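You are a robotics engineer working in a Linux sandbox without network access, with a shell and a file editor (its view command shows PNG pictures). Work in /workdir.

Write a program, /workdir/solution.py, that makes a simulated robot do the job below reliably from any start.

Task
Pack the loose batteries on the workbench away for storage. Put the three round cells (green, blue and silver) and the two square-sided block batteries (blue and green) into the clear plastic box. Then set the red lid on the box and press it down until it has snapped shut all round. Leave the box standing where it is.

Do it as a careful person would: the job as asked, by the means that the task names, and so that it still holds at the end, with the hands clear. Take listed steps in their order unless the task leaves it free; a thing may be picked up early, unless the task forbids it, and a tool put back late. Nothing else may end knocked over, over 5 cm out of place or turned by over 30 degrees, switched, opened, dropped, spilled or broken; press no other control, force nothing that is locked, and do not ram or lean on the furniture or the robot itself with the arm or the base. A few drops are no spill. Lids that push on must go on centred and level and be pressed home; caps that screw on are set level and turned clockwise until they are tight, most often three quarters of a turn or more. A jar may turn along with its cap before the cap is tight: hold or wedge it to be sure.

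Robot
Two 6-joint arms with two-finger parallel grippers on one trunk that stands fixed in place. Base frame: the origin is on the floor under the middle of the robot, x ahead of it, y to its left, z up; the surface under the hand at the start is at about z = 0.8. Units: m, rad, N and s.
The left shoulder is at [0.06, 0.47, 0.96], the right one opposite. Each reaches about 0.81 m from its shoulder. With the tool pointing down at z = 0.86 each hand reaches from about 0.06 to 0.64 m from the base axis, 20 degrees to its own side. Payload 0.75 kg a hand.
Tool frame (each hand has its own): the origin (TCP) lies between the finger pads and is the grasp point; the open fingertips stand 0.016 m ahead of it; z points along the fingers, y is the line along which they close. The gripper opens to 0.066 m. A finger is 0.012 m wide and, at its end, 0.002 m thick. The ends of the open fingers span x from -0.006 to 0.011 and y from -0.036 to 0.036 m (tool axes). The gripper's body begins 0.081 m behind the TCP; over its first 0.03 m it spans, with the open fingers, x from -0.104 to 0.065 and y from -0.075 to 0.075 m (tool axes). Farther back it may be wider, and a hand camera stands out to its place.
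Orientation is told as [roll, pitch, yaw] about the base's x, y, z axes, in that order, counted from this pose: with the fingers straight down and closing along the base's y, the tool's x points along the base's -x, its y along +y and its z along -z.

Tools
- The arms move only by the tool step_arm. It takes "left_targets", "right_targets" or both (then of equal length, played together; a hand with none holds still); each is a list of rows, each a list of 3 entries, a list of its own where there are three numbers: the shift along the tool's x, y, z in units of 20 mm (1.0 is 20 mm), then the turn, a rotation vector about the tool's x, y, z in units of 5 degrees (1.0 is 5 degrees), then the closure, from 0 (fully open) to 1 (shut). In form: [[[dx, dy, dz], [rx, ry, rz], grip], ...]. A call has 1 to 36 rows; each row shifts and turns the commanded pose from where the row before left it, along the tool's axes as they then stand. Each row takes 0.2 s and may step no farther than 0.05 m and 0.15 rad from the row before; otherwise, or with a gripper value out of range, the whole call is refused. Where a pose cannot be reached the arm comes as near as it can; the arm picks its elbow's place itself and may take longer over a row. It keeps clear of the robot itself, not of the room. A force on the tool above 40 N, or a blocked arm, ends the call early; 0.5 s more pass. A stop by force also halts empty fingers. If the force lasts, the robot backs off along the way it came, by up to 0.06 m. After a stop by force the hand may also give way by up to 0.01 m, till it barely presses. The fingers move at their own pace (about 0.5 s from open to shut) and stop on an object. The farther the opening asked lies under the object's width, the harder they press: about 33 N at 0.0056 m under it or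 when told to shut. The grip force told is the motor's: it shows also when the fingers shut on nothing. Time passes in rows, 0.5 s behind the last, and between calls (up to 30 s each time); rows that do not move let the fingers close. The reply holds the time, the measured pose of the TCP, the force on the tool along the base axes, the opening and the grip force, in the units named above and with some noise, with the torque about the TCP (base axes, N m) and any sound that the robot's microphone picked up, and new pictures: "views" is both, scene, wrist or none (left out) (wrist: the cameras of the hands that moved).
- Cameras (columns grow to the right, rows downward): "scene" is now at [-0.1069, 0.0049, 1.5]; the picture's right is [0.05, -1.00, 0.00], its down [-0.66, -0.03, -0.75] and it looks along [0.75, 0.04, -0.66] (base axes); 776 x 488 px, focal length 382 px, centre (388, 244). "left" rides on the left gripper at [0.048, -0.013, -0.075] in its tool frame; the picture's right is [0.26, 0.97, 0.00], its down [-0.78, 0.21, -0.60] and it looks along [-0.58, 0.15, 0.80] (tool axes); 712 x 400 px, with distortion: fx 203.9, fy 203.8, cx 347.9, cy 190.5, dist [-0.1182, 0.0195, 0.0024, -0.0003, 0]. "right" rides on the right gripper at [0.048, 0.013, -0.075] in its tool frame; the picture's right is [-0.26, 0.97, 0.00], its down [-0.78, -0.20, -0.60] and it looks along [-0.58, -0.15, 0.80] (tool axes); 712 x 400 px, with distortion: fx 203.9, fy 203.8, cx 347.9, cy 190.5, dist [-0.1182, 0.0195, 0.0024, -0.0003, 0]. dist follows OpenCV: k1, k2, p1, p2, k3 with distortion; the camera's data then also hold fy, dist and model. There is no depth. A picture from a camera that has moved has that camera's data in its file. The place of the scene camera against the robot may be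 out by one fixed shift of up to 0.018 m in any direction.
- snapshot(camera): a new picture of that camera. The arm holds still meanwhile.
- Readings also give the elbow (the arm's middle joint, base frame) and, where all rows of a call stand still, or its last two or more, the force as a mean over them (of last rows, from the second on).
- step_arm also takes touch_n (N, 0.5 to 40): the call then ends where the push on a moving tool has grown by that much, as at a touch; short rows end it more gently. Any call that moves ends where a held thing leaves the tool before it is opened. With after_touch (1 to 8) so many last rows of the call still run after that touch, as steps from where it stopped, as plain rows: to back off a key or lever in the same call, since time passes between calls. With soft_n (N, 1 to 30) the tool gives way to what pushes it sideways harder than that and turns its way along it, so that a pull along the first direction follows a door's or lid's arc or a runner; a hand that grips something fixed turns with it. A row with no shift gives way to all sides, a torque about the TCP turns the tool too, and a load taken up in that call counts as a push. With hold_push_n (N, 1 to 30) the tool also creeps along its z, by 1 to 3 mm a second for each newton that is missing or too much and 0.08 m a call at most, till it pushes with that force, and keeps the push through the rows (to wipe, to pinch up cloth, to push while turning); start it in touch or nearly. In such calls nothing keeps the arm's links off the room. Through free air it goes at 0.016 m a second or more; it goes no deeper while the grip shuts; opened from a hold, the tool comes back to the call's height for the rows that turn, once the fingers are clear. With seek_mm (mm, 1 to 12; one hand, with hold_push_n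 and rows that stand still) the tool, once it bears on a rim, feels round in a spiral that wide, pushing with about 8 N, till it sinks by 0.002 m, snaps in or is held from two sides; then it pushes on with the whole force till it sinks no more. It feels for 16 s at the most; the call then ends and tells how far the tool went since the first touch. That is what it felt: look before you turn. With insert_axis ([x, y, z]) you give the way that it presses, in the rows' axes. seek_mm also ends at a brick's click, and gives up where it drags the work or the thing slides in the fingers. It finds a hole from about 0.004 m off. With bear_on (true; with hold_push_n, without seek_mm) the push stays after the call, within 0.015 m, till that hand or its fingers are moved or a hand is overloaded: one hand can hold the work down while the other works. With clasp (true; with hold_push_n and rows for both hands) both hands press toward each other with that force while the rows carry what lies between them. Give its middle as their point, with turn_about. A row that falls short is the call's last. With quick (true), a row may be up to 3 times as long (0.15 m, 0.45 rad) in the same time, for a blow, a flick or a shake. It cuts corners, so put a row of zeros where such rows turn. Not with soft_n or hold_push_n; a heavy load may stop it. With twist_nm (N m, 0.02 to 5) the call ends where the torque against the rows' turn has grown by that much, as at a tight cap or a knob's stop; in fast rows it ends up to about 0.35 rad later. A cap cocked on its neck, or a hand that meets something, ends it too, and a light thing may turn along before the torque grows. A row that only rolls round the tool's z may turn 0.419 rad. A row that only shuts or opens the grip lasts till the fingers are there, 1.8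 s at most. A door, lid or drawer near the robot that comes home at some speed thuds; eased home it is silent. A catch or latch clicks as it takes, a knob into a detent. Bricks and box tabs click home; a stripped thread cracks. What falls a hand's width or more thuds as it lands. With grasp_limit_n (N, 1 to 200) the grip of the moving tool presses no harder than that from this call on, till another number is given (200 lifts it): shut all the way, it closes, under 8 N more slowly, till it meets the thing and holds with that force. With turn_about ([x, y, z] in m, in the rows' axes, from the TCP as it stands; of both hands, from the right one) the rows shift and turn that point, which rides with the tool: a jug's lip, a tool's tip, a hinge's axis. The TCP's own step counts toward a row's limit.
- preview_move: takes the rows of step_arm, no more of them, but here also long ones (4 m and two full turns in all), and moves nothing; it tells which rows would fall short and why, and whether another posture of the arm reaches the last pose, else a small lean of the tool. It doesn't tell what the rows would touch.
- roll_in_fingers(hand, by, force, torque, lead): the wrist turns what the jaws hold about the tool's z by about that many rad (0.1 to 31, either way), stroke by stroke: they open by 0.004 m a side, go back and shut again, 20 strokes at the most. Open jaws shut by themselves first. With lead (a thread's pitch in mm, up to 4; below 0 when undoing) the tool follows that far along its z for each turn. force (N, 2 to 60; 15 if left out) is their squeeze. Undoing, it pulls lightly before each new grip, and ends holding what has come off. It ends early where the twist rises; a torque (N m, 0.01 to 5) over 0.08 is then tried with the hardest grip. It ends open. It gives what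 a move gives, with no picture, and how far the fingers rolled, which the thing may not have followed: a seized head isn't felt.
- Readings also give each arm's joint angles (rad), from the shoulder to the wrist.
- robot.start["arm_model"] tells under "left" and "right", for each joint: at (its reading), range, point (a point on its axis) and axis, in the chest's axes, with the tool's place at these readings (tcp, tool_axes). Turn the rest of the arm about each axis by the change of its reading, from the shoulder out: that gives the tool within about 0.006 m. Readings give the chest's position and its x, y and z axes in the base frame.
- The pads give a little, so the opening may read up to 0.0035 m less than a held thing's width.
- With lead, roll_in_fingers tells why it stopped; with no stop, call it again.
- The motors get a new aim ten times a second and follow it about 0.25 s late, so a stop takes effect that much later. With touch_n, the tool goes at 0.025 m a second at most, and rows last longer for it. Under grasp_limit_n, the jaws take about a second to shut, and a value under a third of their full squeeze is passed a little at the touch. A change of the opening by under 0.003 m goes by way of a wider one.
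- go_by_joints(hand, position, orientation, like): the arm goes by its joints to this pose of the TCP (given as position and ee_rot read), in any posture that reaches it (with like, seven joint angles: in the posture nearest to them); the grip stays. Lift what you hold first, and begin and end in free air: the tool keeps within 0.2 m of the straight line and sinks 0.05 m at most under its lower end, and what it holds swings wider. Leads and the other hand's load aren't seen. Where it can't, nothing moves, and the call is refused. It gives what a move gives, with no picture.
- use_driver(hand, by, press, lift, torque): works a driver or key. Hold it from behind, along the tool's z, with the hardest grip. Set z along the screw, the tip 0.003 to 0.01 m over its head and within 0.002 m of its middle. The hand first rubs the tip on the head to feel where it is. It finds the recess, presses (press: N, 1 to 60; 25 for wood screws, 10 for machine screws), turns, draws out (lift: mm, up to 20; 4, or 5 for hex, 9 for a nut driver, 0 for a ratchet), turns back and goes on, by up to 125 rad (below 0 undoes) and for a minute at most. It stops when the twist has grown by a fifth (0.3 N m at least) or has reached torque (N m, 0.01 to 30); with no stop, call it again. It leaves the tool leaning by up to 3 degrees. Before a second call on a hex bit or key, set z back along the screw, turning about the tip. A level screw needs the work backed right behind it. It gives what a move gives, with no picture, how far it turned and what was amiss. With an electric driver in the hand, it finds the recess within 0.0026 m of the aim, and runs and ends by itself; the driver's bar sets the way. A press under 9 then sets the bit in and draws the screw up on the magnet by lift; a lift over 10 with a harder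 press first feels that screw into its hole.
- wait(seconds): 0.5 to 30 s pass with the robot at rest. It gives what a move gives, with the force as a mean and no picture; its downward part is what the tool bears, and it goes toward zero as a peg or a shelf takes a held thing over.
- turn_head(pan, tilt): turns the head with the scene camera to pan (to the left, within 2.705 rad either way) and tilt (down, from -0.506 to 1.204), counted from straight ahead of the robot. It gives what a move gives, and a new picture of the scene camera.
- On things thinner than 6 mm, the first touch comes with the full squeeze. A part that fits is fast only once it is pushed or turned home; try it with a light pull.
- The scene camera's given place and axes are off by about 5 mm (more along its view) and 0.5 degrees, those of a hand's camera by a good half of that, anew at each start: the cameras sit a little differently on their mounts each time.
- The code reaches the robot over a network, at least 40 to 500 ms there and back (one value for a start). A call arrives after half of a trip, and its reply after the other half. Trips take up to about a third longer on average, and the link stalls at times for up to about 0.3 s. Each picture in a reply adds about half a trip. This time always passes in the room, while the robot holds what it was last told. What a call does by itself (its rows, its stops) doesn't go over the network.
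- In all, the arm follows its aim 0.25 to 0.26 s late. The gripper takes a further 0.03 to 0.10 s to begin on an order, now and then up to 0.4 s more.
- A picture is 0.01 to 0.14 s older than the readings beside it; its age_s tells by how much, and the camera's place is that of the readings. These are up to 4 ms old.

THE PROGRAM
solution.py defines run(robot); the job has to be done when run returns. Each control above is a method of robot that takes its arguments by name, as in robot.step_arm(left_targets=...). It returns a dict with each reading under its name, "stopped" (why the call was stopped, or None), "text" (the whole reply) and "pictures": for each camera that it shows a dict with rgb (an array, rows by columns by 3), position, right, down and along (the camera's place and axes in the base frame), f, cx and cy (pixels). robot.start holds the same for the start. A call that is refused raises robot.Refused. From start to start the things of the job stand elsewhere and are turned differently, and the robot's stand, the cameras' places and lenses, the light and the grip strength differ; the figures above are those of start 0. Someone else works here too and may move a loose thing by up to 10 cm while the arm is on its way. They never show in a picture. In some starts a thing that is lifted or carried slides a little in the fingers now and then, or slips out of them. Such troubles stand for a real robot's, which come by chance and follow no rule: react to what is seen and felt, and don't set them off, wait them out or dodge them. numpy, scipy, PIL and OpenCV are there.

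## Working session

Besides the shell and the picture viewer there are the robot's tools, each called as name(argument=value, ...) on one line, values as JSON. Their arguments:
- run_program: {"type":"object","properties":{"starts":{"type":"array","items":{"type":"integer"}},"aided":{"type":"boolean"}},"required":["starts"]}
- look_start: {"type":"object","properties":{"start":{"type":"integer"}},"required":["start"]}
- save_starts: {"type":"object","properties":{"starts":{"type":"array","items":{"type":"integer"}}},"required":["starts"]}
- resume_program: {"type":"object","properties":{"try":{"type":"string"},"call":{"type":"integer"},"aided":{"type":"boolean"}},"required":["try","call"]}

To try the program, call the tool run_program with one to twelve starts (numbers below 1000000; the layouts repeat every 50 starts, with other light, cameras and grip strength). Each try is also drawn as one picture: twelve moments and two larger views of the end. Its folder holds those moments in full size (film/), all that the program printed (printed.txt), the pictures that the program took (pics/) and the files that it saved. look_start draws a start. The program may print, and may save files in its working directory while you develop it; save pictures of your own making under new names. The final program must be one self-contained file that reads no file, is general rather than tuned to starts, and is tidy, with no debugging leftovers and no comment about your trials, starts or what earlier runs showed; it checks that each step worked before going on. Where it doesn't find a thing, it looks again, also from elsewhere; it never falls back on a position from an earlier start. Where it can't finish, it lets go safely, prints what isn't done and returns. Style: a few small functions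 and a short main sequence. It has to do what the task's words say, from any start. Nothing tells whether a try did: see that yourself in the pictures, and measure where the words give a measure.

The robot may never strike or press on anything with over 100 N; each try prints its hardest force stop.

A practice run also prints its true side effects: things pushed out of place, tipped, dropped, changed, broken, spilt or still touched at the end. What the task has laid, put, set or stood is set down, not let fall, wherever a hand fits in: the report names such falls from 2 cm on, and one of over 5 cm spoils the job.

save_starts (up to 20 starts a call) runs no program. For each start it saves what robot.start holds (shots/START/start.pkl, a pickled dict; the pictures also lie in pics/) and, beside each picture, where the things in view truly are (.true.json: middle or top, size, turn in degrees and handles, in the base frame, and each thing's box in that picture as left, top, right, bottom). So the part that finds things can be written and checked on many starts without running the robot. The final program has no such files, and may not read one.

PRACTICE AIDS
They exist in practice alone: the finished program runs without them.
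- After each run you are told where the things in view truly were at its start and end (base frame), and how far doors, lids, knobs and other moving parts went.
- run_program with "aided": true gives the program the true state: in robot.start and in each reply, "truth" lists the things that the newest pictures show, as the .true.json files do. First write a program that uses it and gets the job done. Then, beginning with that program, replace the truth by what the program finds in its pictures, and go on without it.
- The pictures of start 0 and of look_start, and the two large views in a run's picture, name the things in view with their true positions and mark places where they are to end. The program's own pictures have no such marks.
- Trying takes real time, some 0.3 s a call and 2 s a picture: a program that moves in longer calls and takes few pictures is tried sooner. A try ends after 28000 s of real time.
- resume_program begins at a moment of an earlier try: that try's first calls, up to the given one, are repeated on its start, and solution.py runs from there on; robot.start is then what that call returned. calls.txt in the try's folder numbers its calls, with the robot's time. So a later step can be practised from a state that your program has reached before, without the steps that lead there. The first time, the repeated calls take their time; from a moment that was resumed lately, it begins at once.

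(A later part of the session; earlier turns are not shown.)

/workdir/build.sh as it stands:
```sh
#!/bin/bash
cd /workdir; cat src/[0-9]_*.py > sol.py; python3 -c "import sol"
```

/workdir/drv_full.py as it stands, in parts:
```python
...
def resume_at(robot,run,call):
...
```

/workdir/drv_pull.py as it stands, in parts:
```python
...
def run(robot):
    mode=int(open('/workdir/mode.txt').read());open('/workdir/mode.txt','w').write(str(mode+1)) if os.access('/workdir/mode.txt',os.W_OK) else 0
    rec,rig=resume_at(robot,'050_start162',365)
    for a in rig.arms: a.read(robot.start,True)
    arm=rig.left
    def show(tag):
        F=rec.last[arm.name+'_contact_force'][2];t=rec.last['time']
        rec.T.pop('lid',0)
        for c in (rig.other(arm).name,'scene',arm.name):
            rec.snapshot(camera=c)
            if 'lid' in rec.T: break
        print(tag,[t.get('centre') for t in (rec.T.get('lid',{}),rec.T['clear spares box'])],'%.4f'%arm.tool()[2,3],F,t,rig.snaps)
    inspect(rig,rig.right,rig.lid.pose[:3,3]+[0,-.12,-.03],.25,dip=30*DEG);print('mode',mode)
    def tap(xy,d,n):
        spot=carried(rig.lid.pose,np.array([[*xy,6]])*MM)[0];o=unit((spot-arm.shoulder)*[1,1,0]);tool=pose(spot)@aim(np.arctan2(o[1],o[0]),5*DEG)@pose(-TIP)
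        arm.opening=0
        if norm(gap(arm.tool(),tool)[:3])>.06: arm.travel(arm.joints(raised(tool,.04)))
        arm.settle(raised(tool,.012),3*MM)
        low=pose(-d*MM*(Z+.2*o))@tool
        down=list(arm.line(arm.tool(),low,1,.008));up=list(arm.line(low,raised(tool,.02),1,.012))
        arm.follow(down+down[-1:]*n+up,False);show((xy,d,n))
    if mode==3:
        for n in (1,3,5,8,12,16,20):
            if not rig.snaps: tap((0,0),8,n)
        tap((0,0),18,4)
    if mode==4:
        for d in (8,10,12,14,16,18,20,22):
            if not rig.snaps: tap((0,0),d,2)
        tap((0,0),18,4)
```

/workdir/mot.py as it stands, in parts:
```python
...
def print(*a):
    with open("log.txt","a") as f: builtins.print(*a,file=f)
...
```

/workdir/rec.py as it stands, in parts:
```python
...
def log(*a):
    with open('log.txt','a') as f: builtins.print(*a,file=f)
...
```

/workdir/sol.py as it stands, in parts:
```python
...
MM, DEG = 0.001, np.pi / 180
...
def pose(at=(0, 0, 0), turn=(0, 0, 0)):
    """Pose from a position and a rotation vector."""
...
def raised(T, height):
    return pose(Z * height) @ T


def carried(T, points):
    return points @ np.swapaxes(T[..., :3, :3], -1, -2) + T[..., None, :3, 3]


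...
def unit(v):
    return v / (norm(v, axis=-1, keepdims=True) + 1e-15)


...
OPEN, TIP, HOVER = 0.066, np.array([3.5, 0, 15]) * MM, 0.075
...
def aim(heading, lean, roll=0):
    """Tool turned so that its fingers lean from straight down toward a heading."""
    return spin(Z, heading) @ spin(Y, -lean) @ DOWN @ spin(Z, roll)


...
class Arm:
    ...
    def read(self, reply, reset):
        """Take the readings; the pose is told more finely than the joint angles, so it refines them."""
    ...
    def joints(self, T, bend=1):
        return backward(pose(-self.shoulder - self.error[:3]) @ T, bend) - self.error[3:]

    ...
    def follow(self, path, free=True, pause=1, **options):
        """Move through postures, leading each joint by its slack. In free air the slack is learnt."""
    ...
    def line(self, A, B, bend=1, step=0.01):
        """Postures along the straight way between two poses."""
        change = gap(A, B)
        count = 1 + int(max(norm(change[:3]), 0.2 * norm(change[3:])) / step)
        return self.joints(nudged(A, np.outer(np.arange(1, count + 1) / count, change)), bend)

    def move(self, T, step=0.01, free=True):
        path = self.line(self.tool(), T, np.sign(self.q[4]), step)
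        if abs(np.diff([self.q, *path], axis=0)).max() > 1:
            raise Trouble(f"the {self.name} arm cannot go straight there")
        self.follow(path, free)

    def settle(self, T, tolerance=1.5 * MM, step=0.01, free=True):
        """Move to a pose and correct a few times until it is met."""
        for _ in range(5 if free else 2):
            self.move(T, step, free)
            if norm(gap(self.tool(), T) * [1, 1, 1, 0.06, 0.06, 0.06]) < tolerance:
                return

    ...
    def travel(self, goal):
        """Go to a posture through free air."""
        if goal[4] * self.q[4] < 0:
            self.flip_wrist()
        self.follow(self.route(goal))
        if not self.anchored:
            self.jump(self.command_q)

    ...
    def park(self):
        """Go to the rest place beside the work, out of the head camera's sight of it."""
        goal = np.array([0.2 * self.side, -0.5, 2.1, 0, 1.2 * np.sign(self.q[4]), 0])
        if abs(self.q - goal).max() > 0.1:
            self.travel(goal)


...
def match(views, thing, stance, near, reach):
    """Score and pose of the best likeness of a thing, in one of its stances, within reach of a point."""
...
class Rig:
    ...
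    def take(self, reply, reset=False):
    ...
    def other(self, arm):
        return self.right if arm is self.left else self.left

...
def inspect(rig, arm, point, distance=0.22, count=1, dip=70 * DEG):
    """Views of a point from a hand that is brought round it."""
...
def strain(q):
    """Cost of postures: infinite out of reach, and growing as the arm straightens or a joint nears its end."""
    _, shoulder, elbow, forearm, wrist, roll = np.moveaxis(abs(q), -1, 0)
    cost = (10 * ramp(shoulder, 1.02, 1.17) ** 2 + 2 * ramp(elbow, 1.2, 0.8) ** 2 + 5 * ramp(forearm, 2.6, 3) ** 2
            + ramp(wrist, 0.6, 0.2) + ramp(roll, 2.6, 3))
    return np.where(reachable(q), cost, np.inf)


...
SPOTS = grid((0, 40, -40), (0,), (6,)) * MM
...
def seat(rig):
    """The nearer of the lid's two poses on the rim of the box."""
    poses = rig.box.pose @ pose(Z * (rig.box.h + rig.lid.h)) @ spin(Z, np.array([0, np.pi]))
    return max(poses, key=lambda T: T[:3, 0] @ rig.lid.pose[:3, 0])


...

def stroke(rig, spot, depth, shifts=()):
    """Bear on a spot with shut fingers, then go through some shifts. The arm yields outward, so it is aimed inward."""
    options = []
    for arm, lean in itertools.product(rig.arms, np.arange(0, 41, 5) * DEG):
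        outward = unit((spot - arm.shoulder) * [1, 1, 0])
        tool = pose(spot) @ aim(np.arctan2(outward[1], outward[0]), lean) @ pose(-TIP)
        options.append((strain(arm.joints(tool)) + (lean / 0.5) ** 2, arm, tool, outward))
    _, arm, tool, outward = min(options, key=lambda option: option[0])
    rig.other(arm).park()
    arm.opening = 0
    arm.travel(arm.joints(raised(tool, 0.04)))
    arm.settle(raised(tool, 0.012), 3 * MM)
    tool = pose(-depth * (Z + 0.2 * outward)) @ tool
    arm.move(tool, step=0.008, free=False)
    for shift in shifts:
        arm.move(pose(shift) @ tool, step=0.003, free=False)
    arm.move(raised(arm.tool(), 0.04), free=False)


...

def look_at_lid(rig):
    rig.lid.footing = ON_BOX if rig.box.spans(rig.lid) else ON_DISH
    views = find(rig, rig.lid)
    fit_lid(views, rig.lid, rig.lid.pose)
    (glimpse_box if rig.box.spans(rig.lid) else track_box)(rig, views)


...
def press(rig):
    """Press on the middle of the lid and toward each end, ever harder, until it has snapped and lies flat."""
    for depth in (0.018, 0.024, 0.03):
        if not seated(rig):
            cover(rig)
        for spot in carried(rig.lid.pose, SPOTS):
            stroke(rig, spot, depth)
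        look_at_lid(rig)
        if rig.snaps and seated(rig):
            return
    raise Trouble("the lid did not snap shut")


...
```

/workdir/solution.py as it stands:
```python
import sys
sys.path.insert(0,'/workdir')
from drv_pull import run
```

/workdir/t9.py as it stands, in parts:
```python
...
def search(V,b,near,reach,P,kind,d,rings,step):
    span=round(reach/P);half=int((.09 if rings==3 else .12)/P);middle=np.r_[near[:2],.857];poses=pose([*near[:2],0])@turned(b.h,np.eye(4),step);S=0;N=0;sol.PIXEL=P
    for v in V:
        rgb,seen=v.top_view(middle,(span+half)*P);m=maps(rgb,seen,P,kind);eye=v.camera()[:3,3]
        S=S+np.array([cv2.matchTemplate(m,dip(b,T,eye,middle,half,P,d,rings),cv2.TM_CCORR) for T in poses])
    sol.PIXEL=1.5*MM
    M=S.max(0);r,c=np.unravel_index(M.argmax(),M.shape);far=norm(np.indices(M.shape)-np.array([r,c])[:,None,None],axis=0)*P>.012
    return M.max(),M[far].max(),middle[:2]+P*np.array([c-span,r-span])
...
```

resume_program(try="050_start162", call=365, aided=true)

```text
start 162: the program ran to its end; ended at 880 s after 15 calls; force stops 0; side effects: none; picture: runs/059_start162/film.png
truly, at the start (base frame, m): green rechargeable cell middle [0.5, 0.15, 0.807], turned 0.0 degrees; clear spares box middle [0.39, 0.0, 0.83], turned -90.0 degrees; blue rechargeable cell middle [0.44, 0.15, 0.807], turned 0.0 degrees; silver rechargeable cell middle [0.38, 0.15, 0.807], turned 0.0 degrees; block battery middle [0.531, 0.031, 0.824], turned 138.0 degrees; block battery middle [0.473, 0.032, 0.824], turned 92.0 degrees; lid middle [0.41, -0.19, 0.85], turned -90.0 degrees; steel parts dish middle [0.41, -0.19, 0.821], turned -90.0 degrees; red spare board middle [0.6, 0.145, 0.804], turned -79.0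 degrees; soldering iron cord middle [0.628, 0.005, 0.808]; brass wool tip cleaner middle [0.66, -0.165, 0.814], turned -90.0 degrees; circuit board with a cold joint middle [0.65, -0.28, 0.806], turned -84.0 degrees
truly, at the end (base frame, m): clear spares box middle [0.374, 0.023, 0.83], turned -88.0 degrees; lid middle [0.374, 0.023, 0.859], turned -88.0 degrees; steel parts dish middle [0.41, -0.19, 0.821], turned -90.0 degrees; soldering iron cord middle [0.628, 0.005, 0.808]; red spare board middle [0.6, 0.145, 0.804], turned -79.0 degrees; large nut middle [0.588, -0.14, 0.803], turned -90.0 degrees; large washer middle [0.603, -0.175, 0.801], turned -10.0 degrees; wing nut middle [0.608, -0.215, 0.807], turned -50.0 degrees; brass wool tip cleaner middle [0.66, -0.165, 0.814], turned -90.0 degrees; heat dial middle [0.73, 0.05, 0.83], turned to -125.0 degrees (shut -125.0, open 125.0); soldering iron middle [0.75, -0.085, 0.838], turned 90.0 degrees; cross screwdriver middle [0.74, 0.205, 0.815], turned -6.0 degrees; touch stylus middle [0.681, 0.281, 0.804], turned 104.0 degrees; iron stand middle [0.761, -0.085, 0.827], turned -90.0 degrees; circuit board with a cold joint middle [0.65, -0.28, 0.806], turned -84.0 degrees; solder reel middle [0.745, -0.165, 0.813], turned -77.0 degrees
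truly, parts that move: heat dial turns from -125 (shut) to 125 (open) degrees: -125 at the start, -125 to -125 on the way, -125 at the end
mode 4
((0, 0), 8, 2) [[0.374, 0.024, 0.859], [0.374, 0.024, 0.83]] 0.9073 -1.6 873.9 1
((0, 0), 18, 4) [[0.374, 0.023, 0.859], [0.374, 0.023, 0.83]] 0.9078 -2.1 879.7 1
```

```bash
cd /workdir && cat > t35.py <<'E'
import glob,re
for f in sorted(glob.glob('runs/04[5-9]*/log.txt')+glob.glob('runs/050*/log.txt')):
    L=open(f).read().split('\n')
    s=[i for i,l in enumerate(L) if 'heard: snap' in l]
    if not s: continue
    i=s[0];c=[j for j,l in enumerate(L) if 'STEP cover True' in l]
    mv=lambda ls:[l for l in ls if l.startswith('    mv')]
    def d(l):
        m=re.match(r'\s+mv (\d+) (\w) \[(.*?)\] e \[(.*?)\] .* F \[(.*?)\] w (\S+) t (\S+)',l)
        return '%s z%s e%5s F%5s t%s'%(m[2],m[3].split()[2][2:],m[4].split()[2],m[5].split(',')[2].strip(),m[7])
    end=[l for l in L if l.startswith('#L press')]
    print(f[5:-8].replace('start',''),'EASE' if c and i<c[0] else 'prs ',re.findall(r'(\d+)\. ?\]',end[0])[0] if end else '?','|',d(mv(L[:i])[-1]),'=>',d(mv(L[i:])[0]))
E
python3 t35.py
```

```text
045_0 prs  29 | r z8942 e -0.6 F -4.1 t839.5 => r z8825 e 17.7 F 10.3 t841.2
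045_11 EASE 31 | l z8861 e  5.8 F 10.9 t605.5 => l z8811 e  0.7 F -1.0 t607.7
045_12 EASE 31 | l z8839 e   3. F  0.5 t615.3 => l z884 e  3.2 F  0.7 t616.6
045_13 EASE 31 | r z8882 e  5.4 F  2.3 t576.1 => r z8857 e  2.9 F -0.2 t577.7
045_15 prs  29 | l z8931 e  0.3 F -0.9 t807.4 => l z8801 e 17.2 F 15.7 t809.4
045_16 prs  29 | r z8948 e  0.7 F  2.9 t1294.2 => r z8801 e 16.1 F 15.1 t1296.0
045_17 EASE 31 | r z8821 e  1.1 F -0.3 t1198.2 => r z8822 e  1.2 F  3.1 t1199.8
045_18 EASE 31 | l z8823 e  1.5 F -1.5 t743.8 => l z8811 e  0.3 F -3.5 t745.3
045_19 EASE 31 | l z8823 e   0. F -1.9 t586.8 => l z9204 e -1.9 F -6.6 t588.8
045_5 EASE 29 | l z8978 e  1.1 F -0.8 t2134.1 => l z8838 e  4.1 F  4.0 t2135.7
045_7 prs  29 | r z8944 e -0.3 F -2.5 t1301.6 => r z8836 e  19. F 16.3 t1303.8
045_9 prs  29 | r z8948 e  1.4 F -0.4 t577.1 => r z8789 e 15.6 F 13.5 t579.0
046_50 prs  29 | r z8949 e  0.3 F -3.5 t836.7 => r z8824 e 17.8 F  9.5 t838.6
046_51 prs  29 | l z8933 e -0.6 F  0.4 t863.6 => l z8801 e 16.2 F 15.2 t865.5
046_52 prs  29 | l z8941 e -0.3 F -0.3 t816.6 => l z8806 e 16.3 F 13.1 t818.5
046_53 prs  29 | l z896 e  2.3 F  1.5 t757.2 => l z8795 e 15.9 F 12.6 t759.3
046_54 prs  29 | l z8952 e  0.2 F  2.4 t893.5 => l z8814 e 16.5 F 14.3 t895.5
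046_55 prs  29 | l z8942 e  0.9 F -1.1 t733.3 => l z8796 e 16.4 F 12.0 t735.3
046_56 prs  29 | l z8955 e  1.2 F  2.1 t637.7 => l z8811 e 16.8 F 11.8 t639.6
046_57 prs  29 | r z8908 e -2.8 F -1.5 t706.1 => r z88 e 16.3 F 14.2 t707.9
046_60 prs  29 | r z8941 e  -0. F -2.3 t879.1 => r z8805 e 16.4 F 14.9 t881.0
046_66 EASE 31 | r z8818 e  0.7 F -3.1 t860.4 => r z8821 e   1. F -3.1 t862.0
047_104 prs  29 | l z8927 e  -2. F -2.3 t781.1 => l z881 e 16.3 F 14.1 t782.9
047_113 prs  29 | r z8939 e  0.3 F -4.5 t626.4 => r z8808 e 17.2 F 13.0 t628.2
047_58 prs  29 | r z8925 e -1.1 F -2.1 t702.8 => r z8812 e 17.7 F 15.6 t704.5
047_59 prs  29 | r z8998 e  6.7 F -3.5 t694.5 => r z8795 e 16.4 F 10.0 t696.6
047_61 prs  29 | l z8935 e  0.4 F -1.2 t755.9 => l z8798 e 16.7 F 16.2 t757.9
047_62 prs  29 | r z8926 e -1.4 F -0.5 t652.0 => r z8826 e 18.6 F 12.7 t654.1
047_63 prs  29 | r z893 e -0.5 F  0.4 t764.3 => r z879 e 15.5 F 12.7 t766.1
047_65 prs  29 | l z8958 e  2.9 F -3.5 t775.4 => l z8802 e 17.3 F 11.1 t777.4
047_67 EASE 31 | r z8819 e -0.2 F  3.6 t784.4 => r z8834 e  1.4 F -2.4 t785.7
047_68 prs  29 | l z8951 e   1. F -5.0 t834.0 => l z88 e 15.8 F 14.2 t835.9
047_69 EASE 31 | r z883 e  1.6 F -3.9 t778.5 => r z8835 e  2.1 F -2.8 t780.0
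048_100 EASE 31 | r z883 e  0.3 F -1.9 t761.3 => r z8839 e  1.3 F  1.0 t762.6
048_101 EASE 29 | l z8844 e  6.1 F  0.2 t881.7 => l z8801 e  1.8 F  1.1 t884.0
048_102 prs  29 | r z8938 e   0. F -4.1 t883.6 => r z882 e 18.2 F 11.0 t885.5
048_103 EASE 29 | l z8964 e -0.5 F -4.1 t888.4 => l z8799 e  -0. F  4.5 t890.1
048_106 prs  29 | l z8929 e -0.7 F -4.4 t770.3 => l z881 e 17.4 F 15.1 t772.2
048_107 EASE 31 | r z8841 e  4.2 F -0.9 t733.3 => r z8816 e  1.7 F -0.7 t735.0
048_110 prs  29 | r z8925 e  -1. F -2.5 t820.2 => r z8798 e 16.3 F 12.7 t822.1
048_114 prs  29 | l z8932 e -0.2 F -1.2 t750.2 => l z8798 e 16.3 F 18.8 t752.0
048_117 prs  29 | r z8913 e -2.9 F -2.2 t834.5 => r z8806 e 16.5 F 10.1 t836.3
048_119 prs  29 | r z8955 e  1.3 F -2.9 t656.2 => r z8815 e 17.3 F  8.9 t658.1
048_154 prs  29 | l z896 e  1.8 F -2.7 t829.5 => l z8812 e  17. F 12.9 t831.6
048_163 prs  29 | r z8943 e  0.7 F -4.8 t637.5 => r z8795 e 15.9 F 13.7 t639.3
049_150 prs  29 | r z8945 e -0.5 F -0.5 t937.9 => r z8816 e 16.7 F 11.4 t940.1
049_157 prs  29 | r z8924 e -1.5 F -4.4 t934.4 => r z8796 e 15.7 F 13.8 t936.3
049_158 prs  29 | r z8952 e  1.3 F -4.9 t1302.2 => r z8813 e 17.4 F 11.6 t1304.0
049_164 EASE 31 | l z881 e  0.4 F  0.7 t740.2 => l z881 e  0.4 F -0.8 t741.6
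049_167 prs  29 | r z8918 e -2.1 F -2.7 t878.2 => r z8805 e 16.6 F 14.0 t880.1
049_169 prs  29 | l z8954 e  0.9 F -3.5 t1102.2 => l z8814 e 16.9 F 12.3 t1104.1
050_152 prs  29 | l z8946 e  0.5 F -5.8 t921.8 => l z8806 e 16.4 F 10.6 t923.7
050_153 prs  29 | l z8927 e -1.2 F -2.1 t932.2 => l z8798 e 15.9 F 14.9 t934.1
050_155 prs  29 | l z8938 e  0.2 F -0.6 t926.6 => l z8797 e 16.1 F 11.8 t928.5
050_159 EASE 31 | r z8826 e  2.3 F  2.1 t687.9 => r z8813 e  1.1 F -3.0 t689.2
050_160 EASE 31 | r z8813 e  0.7 F  1.8 t743.1 => r z8823 e  1.8 F -1.2 t744.9
050_161 prs  29 | l z8955 e   2. F  1.1 t1283.0 => l z8801 e 16.5 F  8.6 t1285.1
050_162 prs  29 | l z8925 e -1.6 F  1.8 t863.9 => l z8818 e 17.6 F 14.0 t866.0
050_204 prs  29 | l z8934 e  -1. F -3.6 t966.1 => l z881 e 16.6 F 13.0 t968.0
```

```bash
cd /workdir && python3 - <<'E'
s=open('drv_pull.py').read()
s+='''    def down(xy,d,lean=5):
        spot=carried(rig.lid.pose,np.array([[*xy,6]])*MM)[0];o=unit((spot-arm.shoulder)*[1,1,0]);tool=pose(spot)@aim(np.arctan2(o[1],o[0]),lean*DEG)@pose(-TIP)
        arm.opening=0;arm.travel(arm.joints(raised(tool,.04)));arm.settle(raised(tool,.012),3*MM)
        low=pose(-d*MM*(Z+.2*o))@tool;arm.move(low,step=.008,free=False);print('pressed',rig.snaps);return tool,low
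    if mode==5:
        tool,low=down((0,0),18);rig.take(rec.wait(seconds=2));show('held')
        for s in ((8,0,0),(0,8,0),(-8,0,0),(0,-8,0),(0,0,5),(0,0,10),(0,0,14),(0,0,17),(0,0,30)):
            arm.follow([arm.joints(pose(np.array(s)*MM)@low)],False);show(s)
'''
s=s.replace("arm=rig.left\n","arm=rig.left if mode<5 else rig.right\n").replace("inspect(rig,rig.right,rig.lid.pose[:3,3]+[0,-.12,-.03]","inspect(rig,rig.other(arm),rig.lid.pose[:3,3]+[0,-.12*arm.side,-.03]")
open('drv_pull.py','w').write(s)
E
cat mode.txt; python3 -c "import ast;ast.parse(open('/workdir/drv_pull.py').read())"; grep -n "def take" -A16 src/5_*.py
```

```text
513:    def take(self, reply, reset=False):
14-        for arm in self.arms:
15-            arm.read(reply, reset or "commanded pose is now" in reply["text"])
16-            arm.anchored &= f"{arm.name} hand out of reach" not in reply["text"]
17-        self.snaps += reply["text"].count("snap")
18-        for arm in self.arms:
19-            if arm.held and arm.width < 0.006:
20-                lost, arm.held = arm.held, None
21-                lost.astray = True
22-                raise Trouble(f"the {lost.name} slipped out of the fingers")
23-        if reply.get("stopped"):
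24-            raise Trouble(reply["stopped"])
25-
26-    def look(self, eye):
27-        self.take(self.robot.wait(seconds=0.5))
28-        picture = self.robot.snapshot(camera=eye.name)["pictures"][eye.name]
29-        return View(eye, picture, self.left.blinds(eye) + self.right.blinds(eye))
```

resume_program(try="050_start162", call=365, aided=true)

```text
start 162: the program ran to its end; ended at 894 s after 31 calls; force stops 0; side effects: none; picture: runs/060_start162/film.png
truly, at the start (base frame, m): green rechargeable cell middle [0.5, 0.15, 0.807], turned 0.0 degrees; clear spares box middle [0.39, 0.0, 0.83], turned -90.0 degrees; blue rechargeable cell middle [0.44, 0.15, 0.807], turned 0.0 degrees; silver rechargeable cell middle [0.38, 0.15, 0.807], turned 0.0 degrees; block battery middle [0.531, 0.031, 0.824], turned 138.0 degrees; block battery middle [0.473, 0.032, 0.824], turned 92.0 degrees; lid middle [0.41, -0.19, 0.85], turned -90.0 degrees; steel parts dish middle [0.41, -0.19, 0.821], turned -90.0 degrees; red spare board middle [0.6, 0.145, 0.804], turned -79.0 degrees; soldering iron cord middle [0.628, 0.005, 0.808]; brass wool tip cleaner middle [0.66, -0.165, 0.814], turned -90.0 degrees; circuit board with a cold joint middle [0.65, -0.28, 0.806], turned -84.0 degrees
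truly, at the end (base frame, m): clear spares box middle [0.37, 0.025, 0.83], turned -88.0 degrees; silver rechargeable cell middle [0.363, 0.067, 0.811], turned 77.0 degrees; lid middle [0.37, 0.025, 0.859], turned -88.0 degrees; red spare board middle [0.6, 0.145, 0.804], turned -79.0 degrees; steel parts dish middle [0.41, -0.19, 0.821], turned -90.0 degrees; touch stylus middle [0.681, 0.281, 0.804], turned 104.0 degrees; marker pen middle [0.66, 0.38, 0.809], turned -20.0 degrees; black spare board middle [0.595, 0.455, 0.804], turned -116.0 degrees; soldering iron cord middle [0.628, 0.005, 0.808]; large nut middle [0.588, -0.14, 0.803], turned -90.0 degrees; cross screwdriver middle [0.74, 0.205, 0.815], turned -6.0 degrees; large washer middle [0.603, -0.175, 0.801], turned -10.0 degrees; soldering station switch middle [0.734, 0.088, 0.827], turned to -10.0 degrees (shut -10.0, open 10.0); wing nut middle [0.608, -0.215, 0.807], turned -50.0 degrees; heat dial middle [0.73, 0.05, 0.83], turned to -125.0 degrees (shut -125.0, open 125.0); brass wool tip cleaner middle [0.66, -0.165, 0.814], turned -90.0 degrees
truly, parts that move: soldering station switch turns from -10 (shut) to 10 (open) degrees: -10 at the start, -10 to -10 on the way, -10 at the end; heat dial turns from -125 (shut) to 125 (open) degrees: -125 at the start, -125 to -125 on the way, -125 at the end
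mode 5
pressed 0
held [[0.374, 0.025, 0.86], [0.374, 0.024, 0.83]] 0.8825 7.8 875.1 0
(8, 0, 0) [[0.378, 0.028, 0.86], [0.377, 0.027, 0.83]] 0.8827 7.6 877.1 0
(0, 8, 0) [[0.378, 0.03, 0.86], [0.378, 0.029, 0.83]] 0.8828 10.9 879.1 0
(-8, 0, 0) [[0.368, 0.025, 0.86], [0.368, 0.025, 0.83]] 0.8823 7.0 881.1 0
(0, -8, 0) [[0.368, 0.025, 0.859], [0.368, 0.025, 0.83]] 0.8814 8.5 883.1 1
(0, 0, 5) [[0.37, 0.025, 0.859], [0.37, 0.025, 0.83]] 0.8820 -3.2 885.2 1
(0, 0, 10) [[0.37, 0.025, 0.859], [0.37, 0.025, 0.83]] 0.8856 3.6 887.4 1
(0, 0, 14) [[0.37, 0.025, 0.859], [0.37, 0.025, 0.83]] 0.8830 -4.1 889.4 1
(0, 0, 17) [[0.37, 0.025, 0.859], [0.37, 0.025, 0.83]] 0.8845 -6.1 891.4 1
(0, 0, 30) [[0.37, 0.025, 0.859], [0.37, 0.025, 0.83]] 0.8943 -5.2 893.4 1
```

```bash
cd /workdir && cat rec.py && cat > t36.py <<'E'
import glob,re,pickle,numpy as np,sys
for f in sorted(glob.glob('runs/04[5-9]*/log.pkl')+glob.glob('runs/050*/log.pkl')):
    L=open(f[:-3]+'txt').read().split('\n')
    c=[j for j,l in enumerate(L) if 'STEP cover' in l];p=[j for j,l in enumerate(L) if 'STEP pack' in l]
    if not c or not p: continue
    out=[];last=None
    for j in range(p[0],c[0]):
        l=L[j]
        if l.startswith('  fit') and 'red lid' in l: last=l
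        if l.startswith('    mv') and re.search(r' w 0.000?\d? | w 0.0 ',l) and last:
            m=re.search(r'fit (\d+).*\] \[(0\..*?)\] yaw \S+ tilt (\S+)',last);out.append('%s z%s t%s'%(m[1],m[2].split()[2][2:],m[3]));last=None
    if out: print(f[5:-8],out)
E
python3 t36.py
```

```text
"""Development wrapper: logs every call, reading, picture and truth."""
import pickle,builtins,traceback,time,numpy as np
np.set_printoptions(precision=4,suppress=True,linewidth=200)
def log(*a):
    with open('log.txt','a') as f: builtins.print(*a,file=f)
class Rec:
    def __init__(s,robot):
        s.robot=robot;s.rig=None;s.start=robot.start;s.Refused=robot.Refused;s.n=0;s.np=0;s.last={k:v for k,v in robot.start.items() if k!='pictures'};s.T={};s.truth(robot.start);s.f=open('log.pkl','wb')
    def truth(s,r):
        for t in r.get('truth') or []:
            n=t['name']
            if 'block' in n:
                c=[k for k in s.T if 'block' in k];d=[np.linalg.norm(np.subtract(s.T[k]['centre'],t['centre'])) for k in c]
                n=c[int(np.argmin(d))] if len(c)==2 or (c and d[0]<0.01) else 'block%d'%len(c)
            s.T[n]=t
    def __getattr__(s,name):
        def call(**k):
            r=getattr(s.robot,name)(**k);s.n+=1;s.truth(r)
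            if 'left_position' in r: s.last={a:v for a,v in r.items() if a!='pictures'}
            extra=[l for l in r.get('text','').split('\n') if l and not l.startswith(('time','left_','right_','chest','head','left joints','right joints'))]
            if name=='step_arm' and (extra or r.get('stopped')): log('  !',s.n,name,r.get('stopped'),extra)
            for c,p in (r.get('pictures') or {}).items():
                pickle.dump(dict(cam=c,pic=p,r=s.last,T=dict(s.T),n=s.n,state=state(s.rig) if s.rig else None),s.f);s.f.flush();s.np+=1
            return r
        return call
def load(path):
    out=[]
    with open(path,'rb') as f:
        while True:
            try: out.append(pickle.load(f))
            except EOFError: return out
def watch(sol,rec):
    old=sol.Arm.follow
    def follow(self,path,free=True,pause=1,**k):
        q0=self.q.copy();L=self.learnt.copy()
        try: old(self,path,free,pause,**k)
        finally:
            e=sol.gap(self.tool(path[-1]),self.tool())
            log('    mv',rec.n,self.name[0],self.tool()[:3,3],'e',(e[:3]*1e3).round(1),np.degrees(e[3:]).round(1),'q',self.q.round(2),'F',rec.last[self.name+'_contact_force'],'w',self.width,'t',rec.last['time'])
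            if free:
                with open('band.txt','a') as f: builtins.print(self.side,*path[-1],*((path[-1]-[q0,*path][-2])*len(path)),*(self.q-path[-1]),*L.ravel(),len(path),file=f)
    sol.Arm.follow=follow
    oldl=sol.locate;oldm=sol.match
    def match(*a):
        s,p=oldm(*a);rec.score=max(s,rec.score);return s,p
    def locate(views,thing,*a,**k):
        rec.score=0;t0=time.time();ok=oldl(views,thing,*a,**k)
        log('  loc',rec.n,'pic',rec.np-1,thing.name,ok,'%.2f'%rec.score,describe(sol,rec,thing),['%d/%d'%tuple(v.support(thing)) for v in views] if thing.pose is not None else '','%.1fs'%(time.time()-t0));return ok
    sol.locate=locate;sol.match=match
def true_thing(rec,t):
    n={'Lid':'lid','Box':'clear spares box','Dish':'steel parts dish','Cell':t.colour+' rechargeable cell'}.get(type(t).__name__)
    c=[v for k,v in rec.T.items() if (k==n if n else 'block' in k)]
    return min(c,key=lambda v:np.linalg.norm(v['centre']-t.pose[:3,3])) if c else None
def describe(sol,rec,t):
    if t.pose is None: return 'none'
    cell=isinstance(t,sol.Cell);v=t.pose[:3,2*cell];y=np.degrees(np.arctan2(v[1],v[0]))+90*cell;tr=true_thing(rec,t)
    s='%s yaw %.1f tilt %.1f'%(t.pose[:3,3].round(4),y,np.degrees(np.arccos(np.clip(t.pose[2,2],-1,1))))
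    return s+(' ERR %s %.1f tt %s'%(((t.pose[:3,3]-tr['centre'])*1e3).round(1),(y-tr.get('yaw',0)+90)%180-90,tr.get('tilt')) if tr else '')
def inbox(rec):
    if 'clear spares box' not in rec.T: return
    b=rec.T['clear spares box'];a=np.radians(b['yaw']);R=np.array([[np.cos(a),np.sin(a),0],[-np.sin(a),np.cos(a),0],[0,0,1]])
    log('## box',b['centre'],b['yaw'],b.get('tilt'),*[(k[:6],(R@np.subtract(t['centre'],[*b['centre'][:2],.8])*1e3).round().astype(int).tolist(),int((t.get('yaw',0)-b['yaw']+90)%180-90),t.get('tilt')) for k,t in rec.T.items() if 'cell' in k or 'block' in k or k=='lid'])

def state(rig):
    return dict(arms=[dict(error=a.error.copy(),mount=a.mount.copy(),learnt=a.learnt.copy(),opening=a.opening,command=a.command,command_q=a.command_q,hold=a.hold,held=a.held.name if a.held else None) for a in rig.arms],head=(rig.head.told,rig.head.error.copy()) if getattr(rig,'head',None) else None,things={t.name:t.pose for t in (rig.lid,rig.dish,rig.box,*rig.batteries)})
def restore(sol,rig,st):
    for t in (rig.lid,rig.dish,rig.box,*rig.batteries): t.pose=st['things'][t.name]
    for a,d in zip(rig.arms,st['arms']):
        a.__dict__.update(d);a.held={t.name:t for t in (rig.lid,rig.dish,rig.box,*rig.batteries)}.get(d['held'])
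    if st['head']: rig.head=object.__new__(sol.Head) if getattr(rig,'head',None) is None else rig.head;rig.head.told,rig.head.error=st['head']
def lidrel(rec,tag=''):
    if 'lid' not in rec.T or 'clear spares box' not in rec.T: return
    b,t=rec.T['clear spares box'],rec.T['lid'];a=np.radians(b['yaw']);R=np.array([[np.cos(a),np.sin(a),0],[-np.sin(a),np.cos(a),0],[0,0,1]])
    log('#L',tag,(R@np.subtract(t['centre'],b['centre'])*1e3).round(1),'dyaw',(t['yaw']-b['yaw']+90)%180-90,'tilt',t['tilt'],t['foot_top_z'],'lid',t['centre'],t['yaw'],'box',b['centre'],b['yaw'],b['tilt'],'dish',rec.T.get('steel parts dish',{}).get('centre'))
def upto(run,n):
    out=[]
    with open(f'/workdir/runs/{run}/log.pkl','rb') as f:
        while True:
            try: l=pickle.load(f)
            except EOFError: break
            if l['n']>n: break
            out=out[-12:]+[l]
    return outTraceback (most recent call last):
  File "/workdir/t36.py", line 11, in <module>
    m=re.search(r'fit (\d+).*\] \[(0\..*?)\] yaw \S+ tilt (\S+)',last);out.append('%s z%s t%s'%(m[1],m[2].split()[2][2:],m[3]));last=None
                                                                                                ~^^^
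TypeError: 'NoneType' object is not subscriptable
```

```bash
cd /workdir && cat > t36.py <<'E'
import glob,re,pickle,numpy as np,sys,os
pat=sys.argv[1:] or ['04[5-9]','050']
for f in sorted(sum([glob.glob('runs/%s*/log.txt'%p) for p in pat],[])):
    L=open(f).read().split('\n')
    c=[j for j,l in enumerate(L) if 'STEP cover' in l];p=[j for j,l in enumerate(L) if 'STEP pack' in l]
    if not c or not p: continue
    out=[];last=None;rel=None
    for j in range(p[0],c[0]):
        l=L[j]
        if l.startswith('  fit') and 'red lid' in l: last=l
        if l.startswith('#L') and not out: rel=l[3:l.index(' [0.8')]
        if l.startswith('    mv') and re.search(r' w 0.000?\d? | w 0.0 ',l) and last:
            m=re.search(r'fit (\d+).*\] \[ ?(0\..*?)\] yaw \S+ tilt (\S+)',last);out.append('%s z%s t%s'%(m[1],m[2].split()[2][2:],m[3]));last=None
    if out: print(f[5:-8],os.path.exists(f[:-3]+'pkl'),rel,out)
E
python3 t36.py; df -h /workdir | tail -1; du -sh runs
```

```text
/dev/vda        252G   20G   62G  24% /
18G	runsTraceback (most recent call last):
  File "/workdir/t36.py", line 11, in <module>
    if l.startswith('#L') and not out: rel=l[3:l.index(' [0.8')]
                                               ~~~~~~~^^^^^^^^^
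ValueError: substring not found
```

```bash
cd /workdir && sed -i "s/l.index(' \[0.8')/l.index(' lid ')-14/" t36.py && python3 t36.py
```

```text
045_start0 True  [-0.4  4.1 39. ] dyaw -2.0 tilt 1 ['298 z8505 t0.6']
045_start11 True  [-1. -1. 41.] dyaw 0.0 tilt 1 ['242 z8491 t0.8']
045_start12 True  [-1.  1. 36.] dyaw 0.0 tilt 6  ['241 z849 t1.3']
045_start13 True  [-0.1 -5.4 39. ] dyaw -1.0 tilt 1  ['221 z8624 t1.7']
045_start17 True  [-0.5 -2.8 36. ] dyaw 1.0 tilt 9 ['429 z853 t0.4']
045_start18 True  [-1.  2. 37.] dyaw 2.0 tilt 7  ['296 z8493 t1.2']
045_start19 True  [ 0.3  2.2 37. ] dyaw 0.0 tilt 10  ['227 z8491 t0.3']
045_start5 True  [ 5.5 -4.6 42. ] dyaw 6.0 tilt 5  ['751 z8605 t1.2']
045_start7 True  [-168.7   41.1   24. ] dyaw -25.0 tilt 4 ['387 z8606 t4.3', '434 z8563 t2.9']
046_start51 True  [ 0.4 -2.2 38. ] dyaw 0.0 tilt 10  ['377 z8658 t9.3']
046_start52 True  [ 0.  0. 37.] dyaw 0.0 tilt 4  ['367 z8808 t5.3']
046_start60 True  [ 1.5  3.8 41. ] dyaw 0.0 tilt 14  ['377 z8685 t9.9']
046_start66 True  [ 0.9 -1.1 35. ] dyaw 0.0 tilt 7  ['376 z8649 t6.7']
047_start64 True  [-41.2 235.6  20. ] dyaw -64.0 tilt 0  ['390 z8482 t0.9', '445 z8534 t5.0']
047_start67 True  [-149.7  152.8   20. ] dyaw 29.0 tilt 0  ['285 z8516 t0.3', '406 z8659 t9.0']
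047_start69 True  [ 1.4  0.3 36. ] dyaw 0.0 tilt 5  ['372 z865 t4.2']
048_start100 True  [-0.5 -3.  36. ] dyaw 0.0 tilt 9  ['374 z8663 t8.8']
048_start101 True  [-0.8 -0.6 40. ] dyaw 1.0 tilt 1 ['364 z8694 t0.2', '390 z8643 t3.9']
048_start103 True  [ 0.1  1.  36. ] dyaw 0.0 tilt 6  ['397 z8639 t4.3']
048_start107 True  [ 1.4  0.4 36. ] dyaw 0.0 tilt 6  ['333 z8639 t4.2']
049_start151 True  [-190.8  -74.3   18. ] dyaw 82.0 tilt 174  ['283 z8529 t5.0', '325 z8493 t6.6', '372 z8484 t6.4', '415 z8498 t5.9']
049_start156 True  [101.1   0.9  31. ] dyaw 3.0 tilt 9  ['326 z8555 t6.0', '381 z8586 t10.9', '427 z8544 t12.6', '465 z8528 t12.9']
049_start158 True  [ 8. 19. 41.] dyaw -2.0 tilt 1 ['288 z87 t14.5', '314 z8705 t8.7', '341 z8698 t8.4', '367 z8702 t8.2', '393 z8687 t7.1', '419 z8685 t7.4', '491 z884 t4.6']
049_start164 True  [ 1.   0.1 35. ] dyaw 0.0 tilt 4 ['331 z8646 t3.6']
049_start167 True  [-132.4  152.5   45. ] dyaw 18.0 tilt 12  ['305 z9556 t22.4']
049_start169 True  [-33.8 -41.1  38. ] dyaw 29.0 tilt 6 ['310 z8667 t5.1', '466 z8662 t9.2']
049_start213 True  [-142.    26.7   23. ] dyaw -10.0 tilt 13  ['249 z854 t13.0', '287 z8524 t13.8', '323 z8526 t13.1', '361 z8516 t13.4']
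050_start152 True  [357.5 -89.4  -2. ] dyaw -40.0 tilt 2 ['267 z8164 t0.4']
050_start155 True  [122.4  22.4  30. ] dyaw -38.0 tilt 12  ['255 z8601 t12.5', '292 z8606 t12.3']
050_start159 True  [ 1.  1. 35.] dyaw 0.0 tilt 6  ['320 z8642 t4.2']
050_start160 True  [ 1.  -0.1 35. ] dyaw -1.0 tilt 4 ['331 z8645 t3.5']
050_start161 True  [-19. -18.  39.] dyaw -3.0 tilt 13 ['252 z8169 t4.9', '370 z8658 t9.3', '398 z866 t9.1', '423 z8661 t9.3', '448 z8659 t9.3', '474 z866 t9.2']
050_start204 True  [-0.5  3.1 41. ] dyaw -3.0 tilt 5  ['401 z8712 t5.1']
050_start213 True  [-168.6   25.2   17. ] dyaw -30.0 tilt 10  ['255 z8542 t7.3']
```

```bash
cd /workdir && cp -r src src_bak4 && cat ed.py && python3 - <<'E'
import glob
f=glob.glob('/workdir/src/8_*.py')[0];s=open(f).read()
a=s.index('def stroke(');b=s.index('def look_at_lid')
s=s[:a]+'''def stroke(rig, spot, depth, shifts):
    """Bear on a spot with shut fingers, shifting them until the lid snaps. The arm yields outward, so it is aimed inward."""
    options = []
    for arm, lean in itertools.product(rig.arms, np.arange(0, 41, 5) * DEG):
        outward = unit((spot - arm.shoulder) * [1, 1, 0])
        tool = pose(spot) @ aim(np.arctan2(outward[1], outward[0]), lean) @ pose(-TIP)
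        options.append((strain(arm.joints(tool)) + (lean / 0.5) ** 2, arm, tool, outward))
    _, arm, tool, outward = min(options, key=lambda option: option[0])
    rig.other(arm).park()
    arm.opening = 0
    arm.travel(arm.joints(raised(tool, 0.04)))
    arm.settle(raised(tool, 0.012), 3 * MM)
    tools = pose(np.array([0 * Z, *shifts]) - depth * (Z + 0.2 * outward)) @ tool
    arm.move(tools[0], step=0.008, free=False)
    for A, B in zip(tools, tools[1:]):
        if not rig.snaps:
            arm.follow(arm.line(A, B, step=0.003), free=False)
    arm.move(raised(arm.tool(), 0.04), free=False)


def ease_in(rig, depth):
    """Slide a lid that is caught on the rim toward its place and its high side, and waggle it there."""
    spots = carried(rig.lid.pose, SPOTS)
    misses = (carried(seat(rig), SPOTS) - spots) * [1, 1, 0]
    k = np.argmax(norm(misses, axis=1) + [0.003, 0, 0])
    uphill = -rig.lid.pose[:3, 2] * [1, 1, 0]
    shift = misses[k] + 0.01 * uphill / max(norm(uphill), 2 * DEG)
    aside = 0.007 * np.cross(unit(shift), Z)
    stroke(rig, spots[k], depth, (shift, shift + aside, shift - aside, -aside, aside - 0.007 * unit(shift)))


'''+s[b:]
s=s.replace("stroke(rig, spot, depth)\n","stroke(rig, spot, depth, 0.008 * np.array([X, Y, -X, -Y]))\n")
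open(f,'w').write(s)
E
./build.sh; cat > drv_ease.py <<'E'
from drv_full import *
from sol import *
import sol
CASES=[('046_start51',377),('046_start60',377),('046_start66',376),('047_start67',406),('047_start69',372),('048_start100',374),('048_start101',364),('048_start103',397),('048_start107',333),('049_start164',331),('050_start159',320),('050_start160',331),('050_start204',401),('050_start161',370),('046_start52',367)]
def tm(run,call): return [float(l.split()[1]) for l in open(f'/workdir/runs/{run}/calls.txt') if l.split()[0]==str(call)][0]
def run(robot):
    run,call=min(CASES,key=lambda c:abs(tm(*c)-robot.start['time']))
    rec,rig=resume_at(robot,run,call)
    for a in rig.arms: a.read(robot.start,True)
    def show(tag):
        b,t=rec.T.get('clear spares box',{}),rec.T.get('lid',{});print(tag,t.get('centre'),t.get('tilt'),b.get('centre'),b.get('yaw'),rig.snaps)
    show(run)
    sol.ease_in(rig,float(open('/workdir/depth.txt').read())*MM)
    rec.T.pop('lid',0)
    arm=min(rig.arms,key=lambda a:a.tool()[2,3]);inspect(rig,rig.other(arm),rig.lid.pose[:3,3]+[0,-.12*arm.side,-.03],.25,dip=30*DEG)
    for c in (rig.other(arm).name,'scene',arm.name):
        rec.snapshot(camera=c)
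        if 'lid' in rec.T: break
    show('end')
    for l in open('log.txt'):
        if 'heard' in l or ' w 0.0 ' in l: print(l[4:l.index('] [')+1] + l[l.index(' F '):l.index(' w ')] if 'mv' in l else l.strip())
E
echo 16 > depth.txt; printf "import sys\nsys.path.insert(0,'/workdir')\nfrom drv_ease import run\n" > solution.py; python3 -c "
import drv_ease as d
print(sorted(d.tm(*c) for c in d.CASES))"
```

```text
import glob
def sub(f,a,b):
    fs=[g for g in (glob.glob('/workdir/src/[1-9]_*.py') if isinstance(f,int) else [f]) if a in open(g).read()]
    assert len(fs)==1,(fs,a)
    s=open(fs[0]).read();assert s.count(a)==1,(fs,a,s.count(a));open(fs[0],'w').write(s.replace(a,b))
[666.5, 711.8, 715.7, 720.2, 724.0, 741.1, 752.9, 759.7, 765.0, 765.3, 776.1, 787.9, 837.7, 872.2, 872.6]
```

resume_program(try="050_start159", call=320, aided=true)

```text
start 159: the program ran to its end; ended at 695 s after 14 calls; force stops 0; side effects: none; picture: runs/061_start159/film.png
truly, at the start (base frame, m): green rechargeable cell middle [0.45, 0.1, 0.807], turned 0.0 degrees; clear spares box middle [0.318, -0.051, 0.83], turned -89.0 degrees; blue rechargeable cell middle [0.39, 0.1, 0.807], turned 0.0 degrees; silver rechargeable cell middle [0.33, 0.1, 0.807], turned 0.0 degrees; block battery middle [0.48, -0.056, 0.824], turned 115.0 degrees; block battery middle [0.467, -0.101, 0.824], turned 95.0 degrees; lid middle [0.36, -0.24, 0.85], turned -90.0 degrees; steel parts dish middle [0.36, -0.24, 0.821], turned -90.0 degrees; red spare board middle [0.55, 0.095, 0.804], turned -79.0 degrees; soldering iron cord middle [0.578, -0.045, 0.808]; brass wool tip cleaner middle [0.61, -0.215, 0.814], turned -90.0 degrees
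truly, at the end (base frame, m): clear spares box middle [0.319, -0.037, 0.83], turned -89.0 degrees; block battery middle [0.319, 0.01, 0.828], turned 179.0 degrees; lid middle [0.319, -0.037, 0.859], turned -89.0 degrees; red spare board middle [0.55, 0.095, 0.804], turned -79.0 degrees; steel parts dish middle [0.36, -0.24, 0.821], turned -90.0 degrees; touch stylus middle [0.631, 0.231, 0.804], turned 104.0 degrees; marker pen middle [0.61, 0.33, 0.809], turned -20.0 degrees; soldering iron cord middle [0.578, -0.045, 0.808]; cross screwdriver middle [0.69, 0.155, 0.815], turned -6.0 degrees; large nut middle [0.538, -0.19, 0.803], turned -90.0 degrees; black spare board middle [0.545, 0.405, 0.804], turned -116.0 degrees; large washer middle [0.553, -0.225, 0.801], turned -10.0 degrees; heat dial middle [0.68, 0.0, 0.83], turned to -125.0 degrees (shut -125.0, open 125.0); stub aerial middle [0.697, 0.333, 0.804], turned 14.0 degrees; wing nut middle [0.558, -0.265, 0.807], turned -50.0 degrees; brass wool tip cleaner middle [0.61, -0.215, 0.814], turned -90.0 degrees
truly, parts that move: parts scale tare button slides from 0 (shut) to 2 (open) mm: -0 at the start, -0 to -0 on the way, -0 at the end; heat dial turns from -125 (shut) to 125 (open) degrees: -125 at the start, -125 to -125 on the way, -125 at the end
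050_start159 None None [0.315, -0.044, 0.83] -89.0 0
end [0.319, -0.037, 0.859] 0 [0.319, -0.037, 0.83] -89.0 1
mv 3 r [ 0.3154 -0.043   0.9333] e [-1.1  0.5  4.5] F [2.1, 2.6, -1.2]
mv 5 r [ 0.3172 -0.0452  0.8996] e [ 0.7 -1.7 -1.2] F [-0.7, -0.9, -2.9]
mv 6 r [ 0.3156 -0.0425  0.8839] e [ 0.8  3.7 11.1] F [2.6, 4.2, 4.2]
mv 7 r [ 0.316  -0.0411  0.8807] e [3.5 0.4 7.9] F [6.5, 6.5, 9.7]
! 8 step_arm None ['heard: snap']
mv 8 r [ 0.3187 -0.037   0.8795] e [0.  1.3 6.7] F [6.0, 8.1, 6.8]
mv 9 r [ 0.3178 -0.0381  0.9216] e [-0.9 -1.1  2.1] F [1.4, 0.8, 0.0]
```

resume_program(try="048_start100", call=374, aided=true)

```text
start 100: the program ran to its end; ended at 777 s after 17 calls; force stops 0; side effects: none; picture: runs/062_start100/film.png
truly, at the start (base frame, m): green rechargeable cell middle [0.5, 0.1, 0.807], turned 0.0 degrees; clear spares box middle [0.382, -0.017, 0.83], turned -171.0 degrees; blue rechargeable cell middle [0.44, 0.1, 0.807], turned 0.0 degrees; silver rechargeable cell middle [0.38, 0.1, 0.807], turned 0.0 degrees; block battery middle [0.545, 0.098, 0.824], turned -146.0 degrees; block battery middle [0.363, -0.104, 0.824], turned 168.0 degrees; lid middle [0.41, -0.24, 0.85], turned -90.0 degrees; steel parts dish middle [0.41, -0.24, 0.821], turned -90.0 degrees; red spare board middle [0.6, 0.095, 0.804], turned -79.0 degrees; soldering iron cord middle [0.628, -0.045, 0.808]; brass wool tip cleaner middle [0.66, -0.215, 0.814], turned -90.0 degrees; touch stylus middle [0.681, 0.231, 0.804], turned 104.0 degrees; circuit board with a cold joint middle [0.65, -0.33, 0.806], turned -84.0 degrees; black spare board middle [0.595, 0.405, 0.804], turned -116.0 degrees
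truly, at the end (base frame, m): clear spares box middle [0.384, -0.015, 0.83], turned -172.0 degrees; block battery middle [0.349, -0.009, 0.828], turned -171.0 degrees; lid middle [0.383, -0.008, 0.865], turned -171.0 degrees; steel parts dish middle [0.409, -0.237, 0.821], turned -89.0 degrees; soldering iron cord middle [0.628, -0.045, 0.808]; red spare board middle [0.6, 0.095, 0.804], turned -79.0 degrees; large nut middle [0.588, -0.19, 0.803], turned -90.0 degrees; large washer middle [0.603, -0.225, 0.801], turned -10.0 degrees; wing nut middle [0.608, -0.265, 0.807], turned -50.0 degrees; heat dial middle [0.73, 0.0, 0.83], turned to -125.0 degrees (shut -125.0, open 125.0); brass wool tip cleaner middle [0.66, -0.215, 0.814], turned -90.0 degrees; soldering iron middle [0.75, -0.135, 0.838], turned 90.0 degrees; touch stylus middle [0.681, 0.231, 0.804], turned 104.0 degrees; cross screwdriver middle [0.74, 0.155, 0.815], turned -6.0 degrees; iron stand middle [0.761, -0.135, 0.827], turned -90.0 degrees; soldering station middle [0.8, 0.0, 0.846], turned -90.0 degrees
truly, parts that move: parts scale tare button slides from 0 (shut) to 2 (open) mm: -0 at the start, -0 to -0 on the way, -0 at the end; heat dial turns from -125 (shut) to 125 (open) degrees: -125 at the start, -125 to -125 on the way, -125 at the end; soldering station switch turns from -10 (shut) to 10 (open) degrees: -10 at the start, -10 to -10 on the way, -10 at the end
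048_start100 None None [0.377, -0.02, 0.83] -171.0 0
end [0.383, -0.008, 0.865] 10 [0.384, -0.015, 0.83] -172.0 0
mv 2 r [ 0.3879 -0.0203  0.9309] e [ 1.2 -0.6  4.4] F [-5.8, -10.1, -5.0]
mv 4 r [ 0.3858 -0.0209  0.8965] e [-0.8 -1.2 -2.1] F [1.1, 2.5, -1.3]
mv 5 r [ 0.3867 -0.0191  0.8898] e [ 1.9  3.1 19.2] F [-0.1, 0.6, 14.8]
mv 6 r [ 0.3848 -0.0199  0.8901] e [ 5.8  3.5 19.5] F [4.6, 4.0, 9.2]
mv 7 r [ 0.385  -0.0164  0.8896] e [ 7.4  0.1 19. ] F [9.2, 9.3, 15.2]
mv 8 r [ 0.3808 -0.0234  0.8899] e [ 0.6  6.8 19.3] F [-2.1, -1.4, 7.3]
mv 9 r [ 0.3828 -0.0224  0.8897] e [-3.3  6.7 19.1] F [3.0, 8.9, 15.2]
mv 10 r [ 0.392  -0.0123  0.8898] e [ 1.7  1.7 19.2] F [-3.6, -3.9, 11.6]
mv 11 r [ 0.391  -0.013   0.9295] e [-1.  -0.7 -0.2] F [-5.2, -6.9, -2.2]
```

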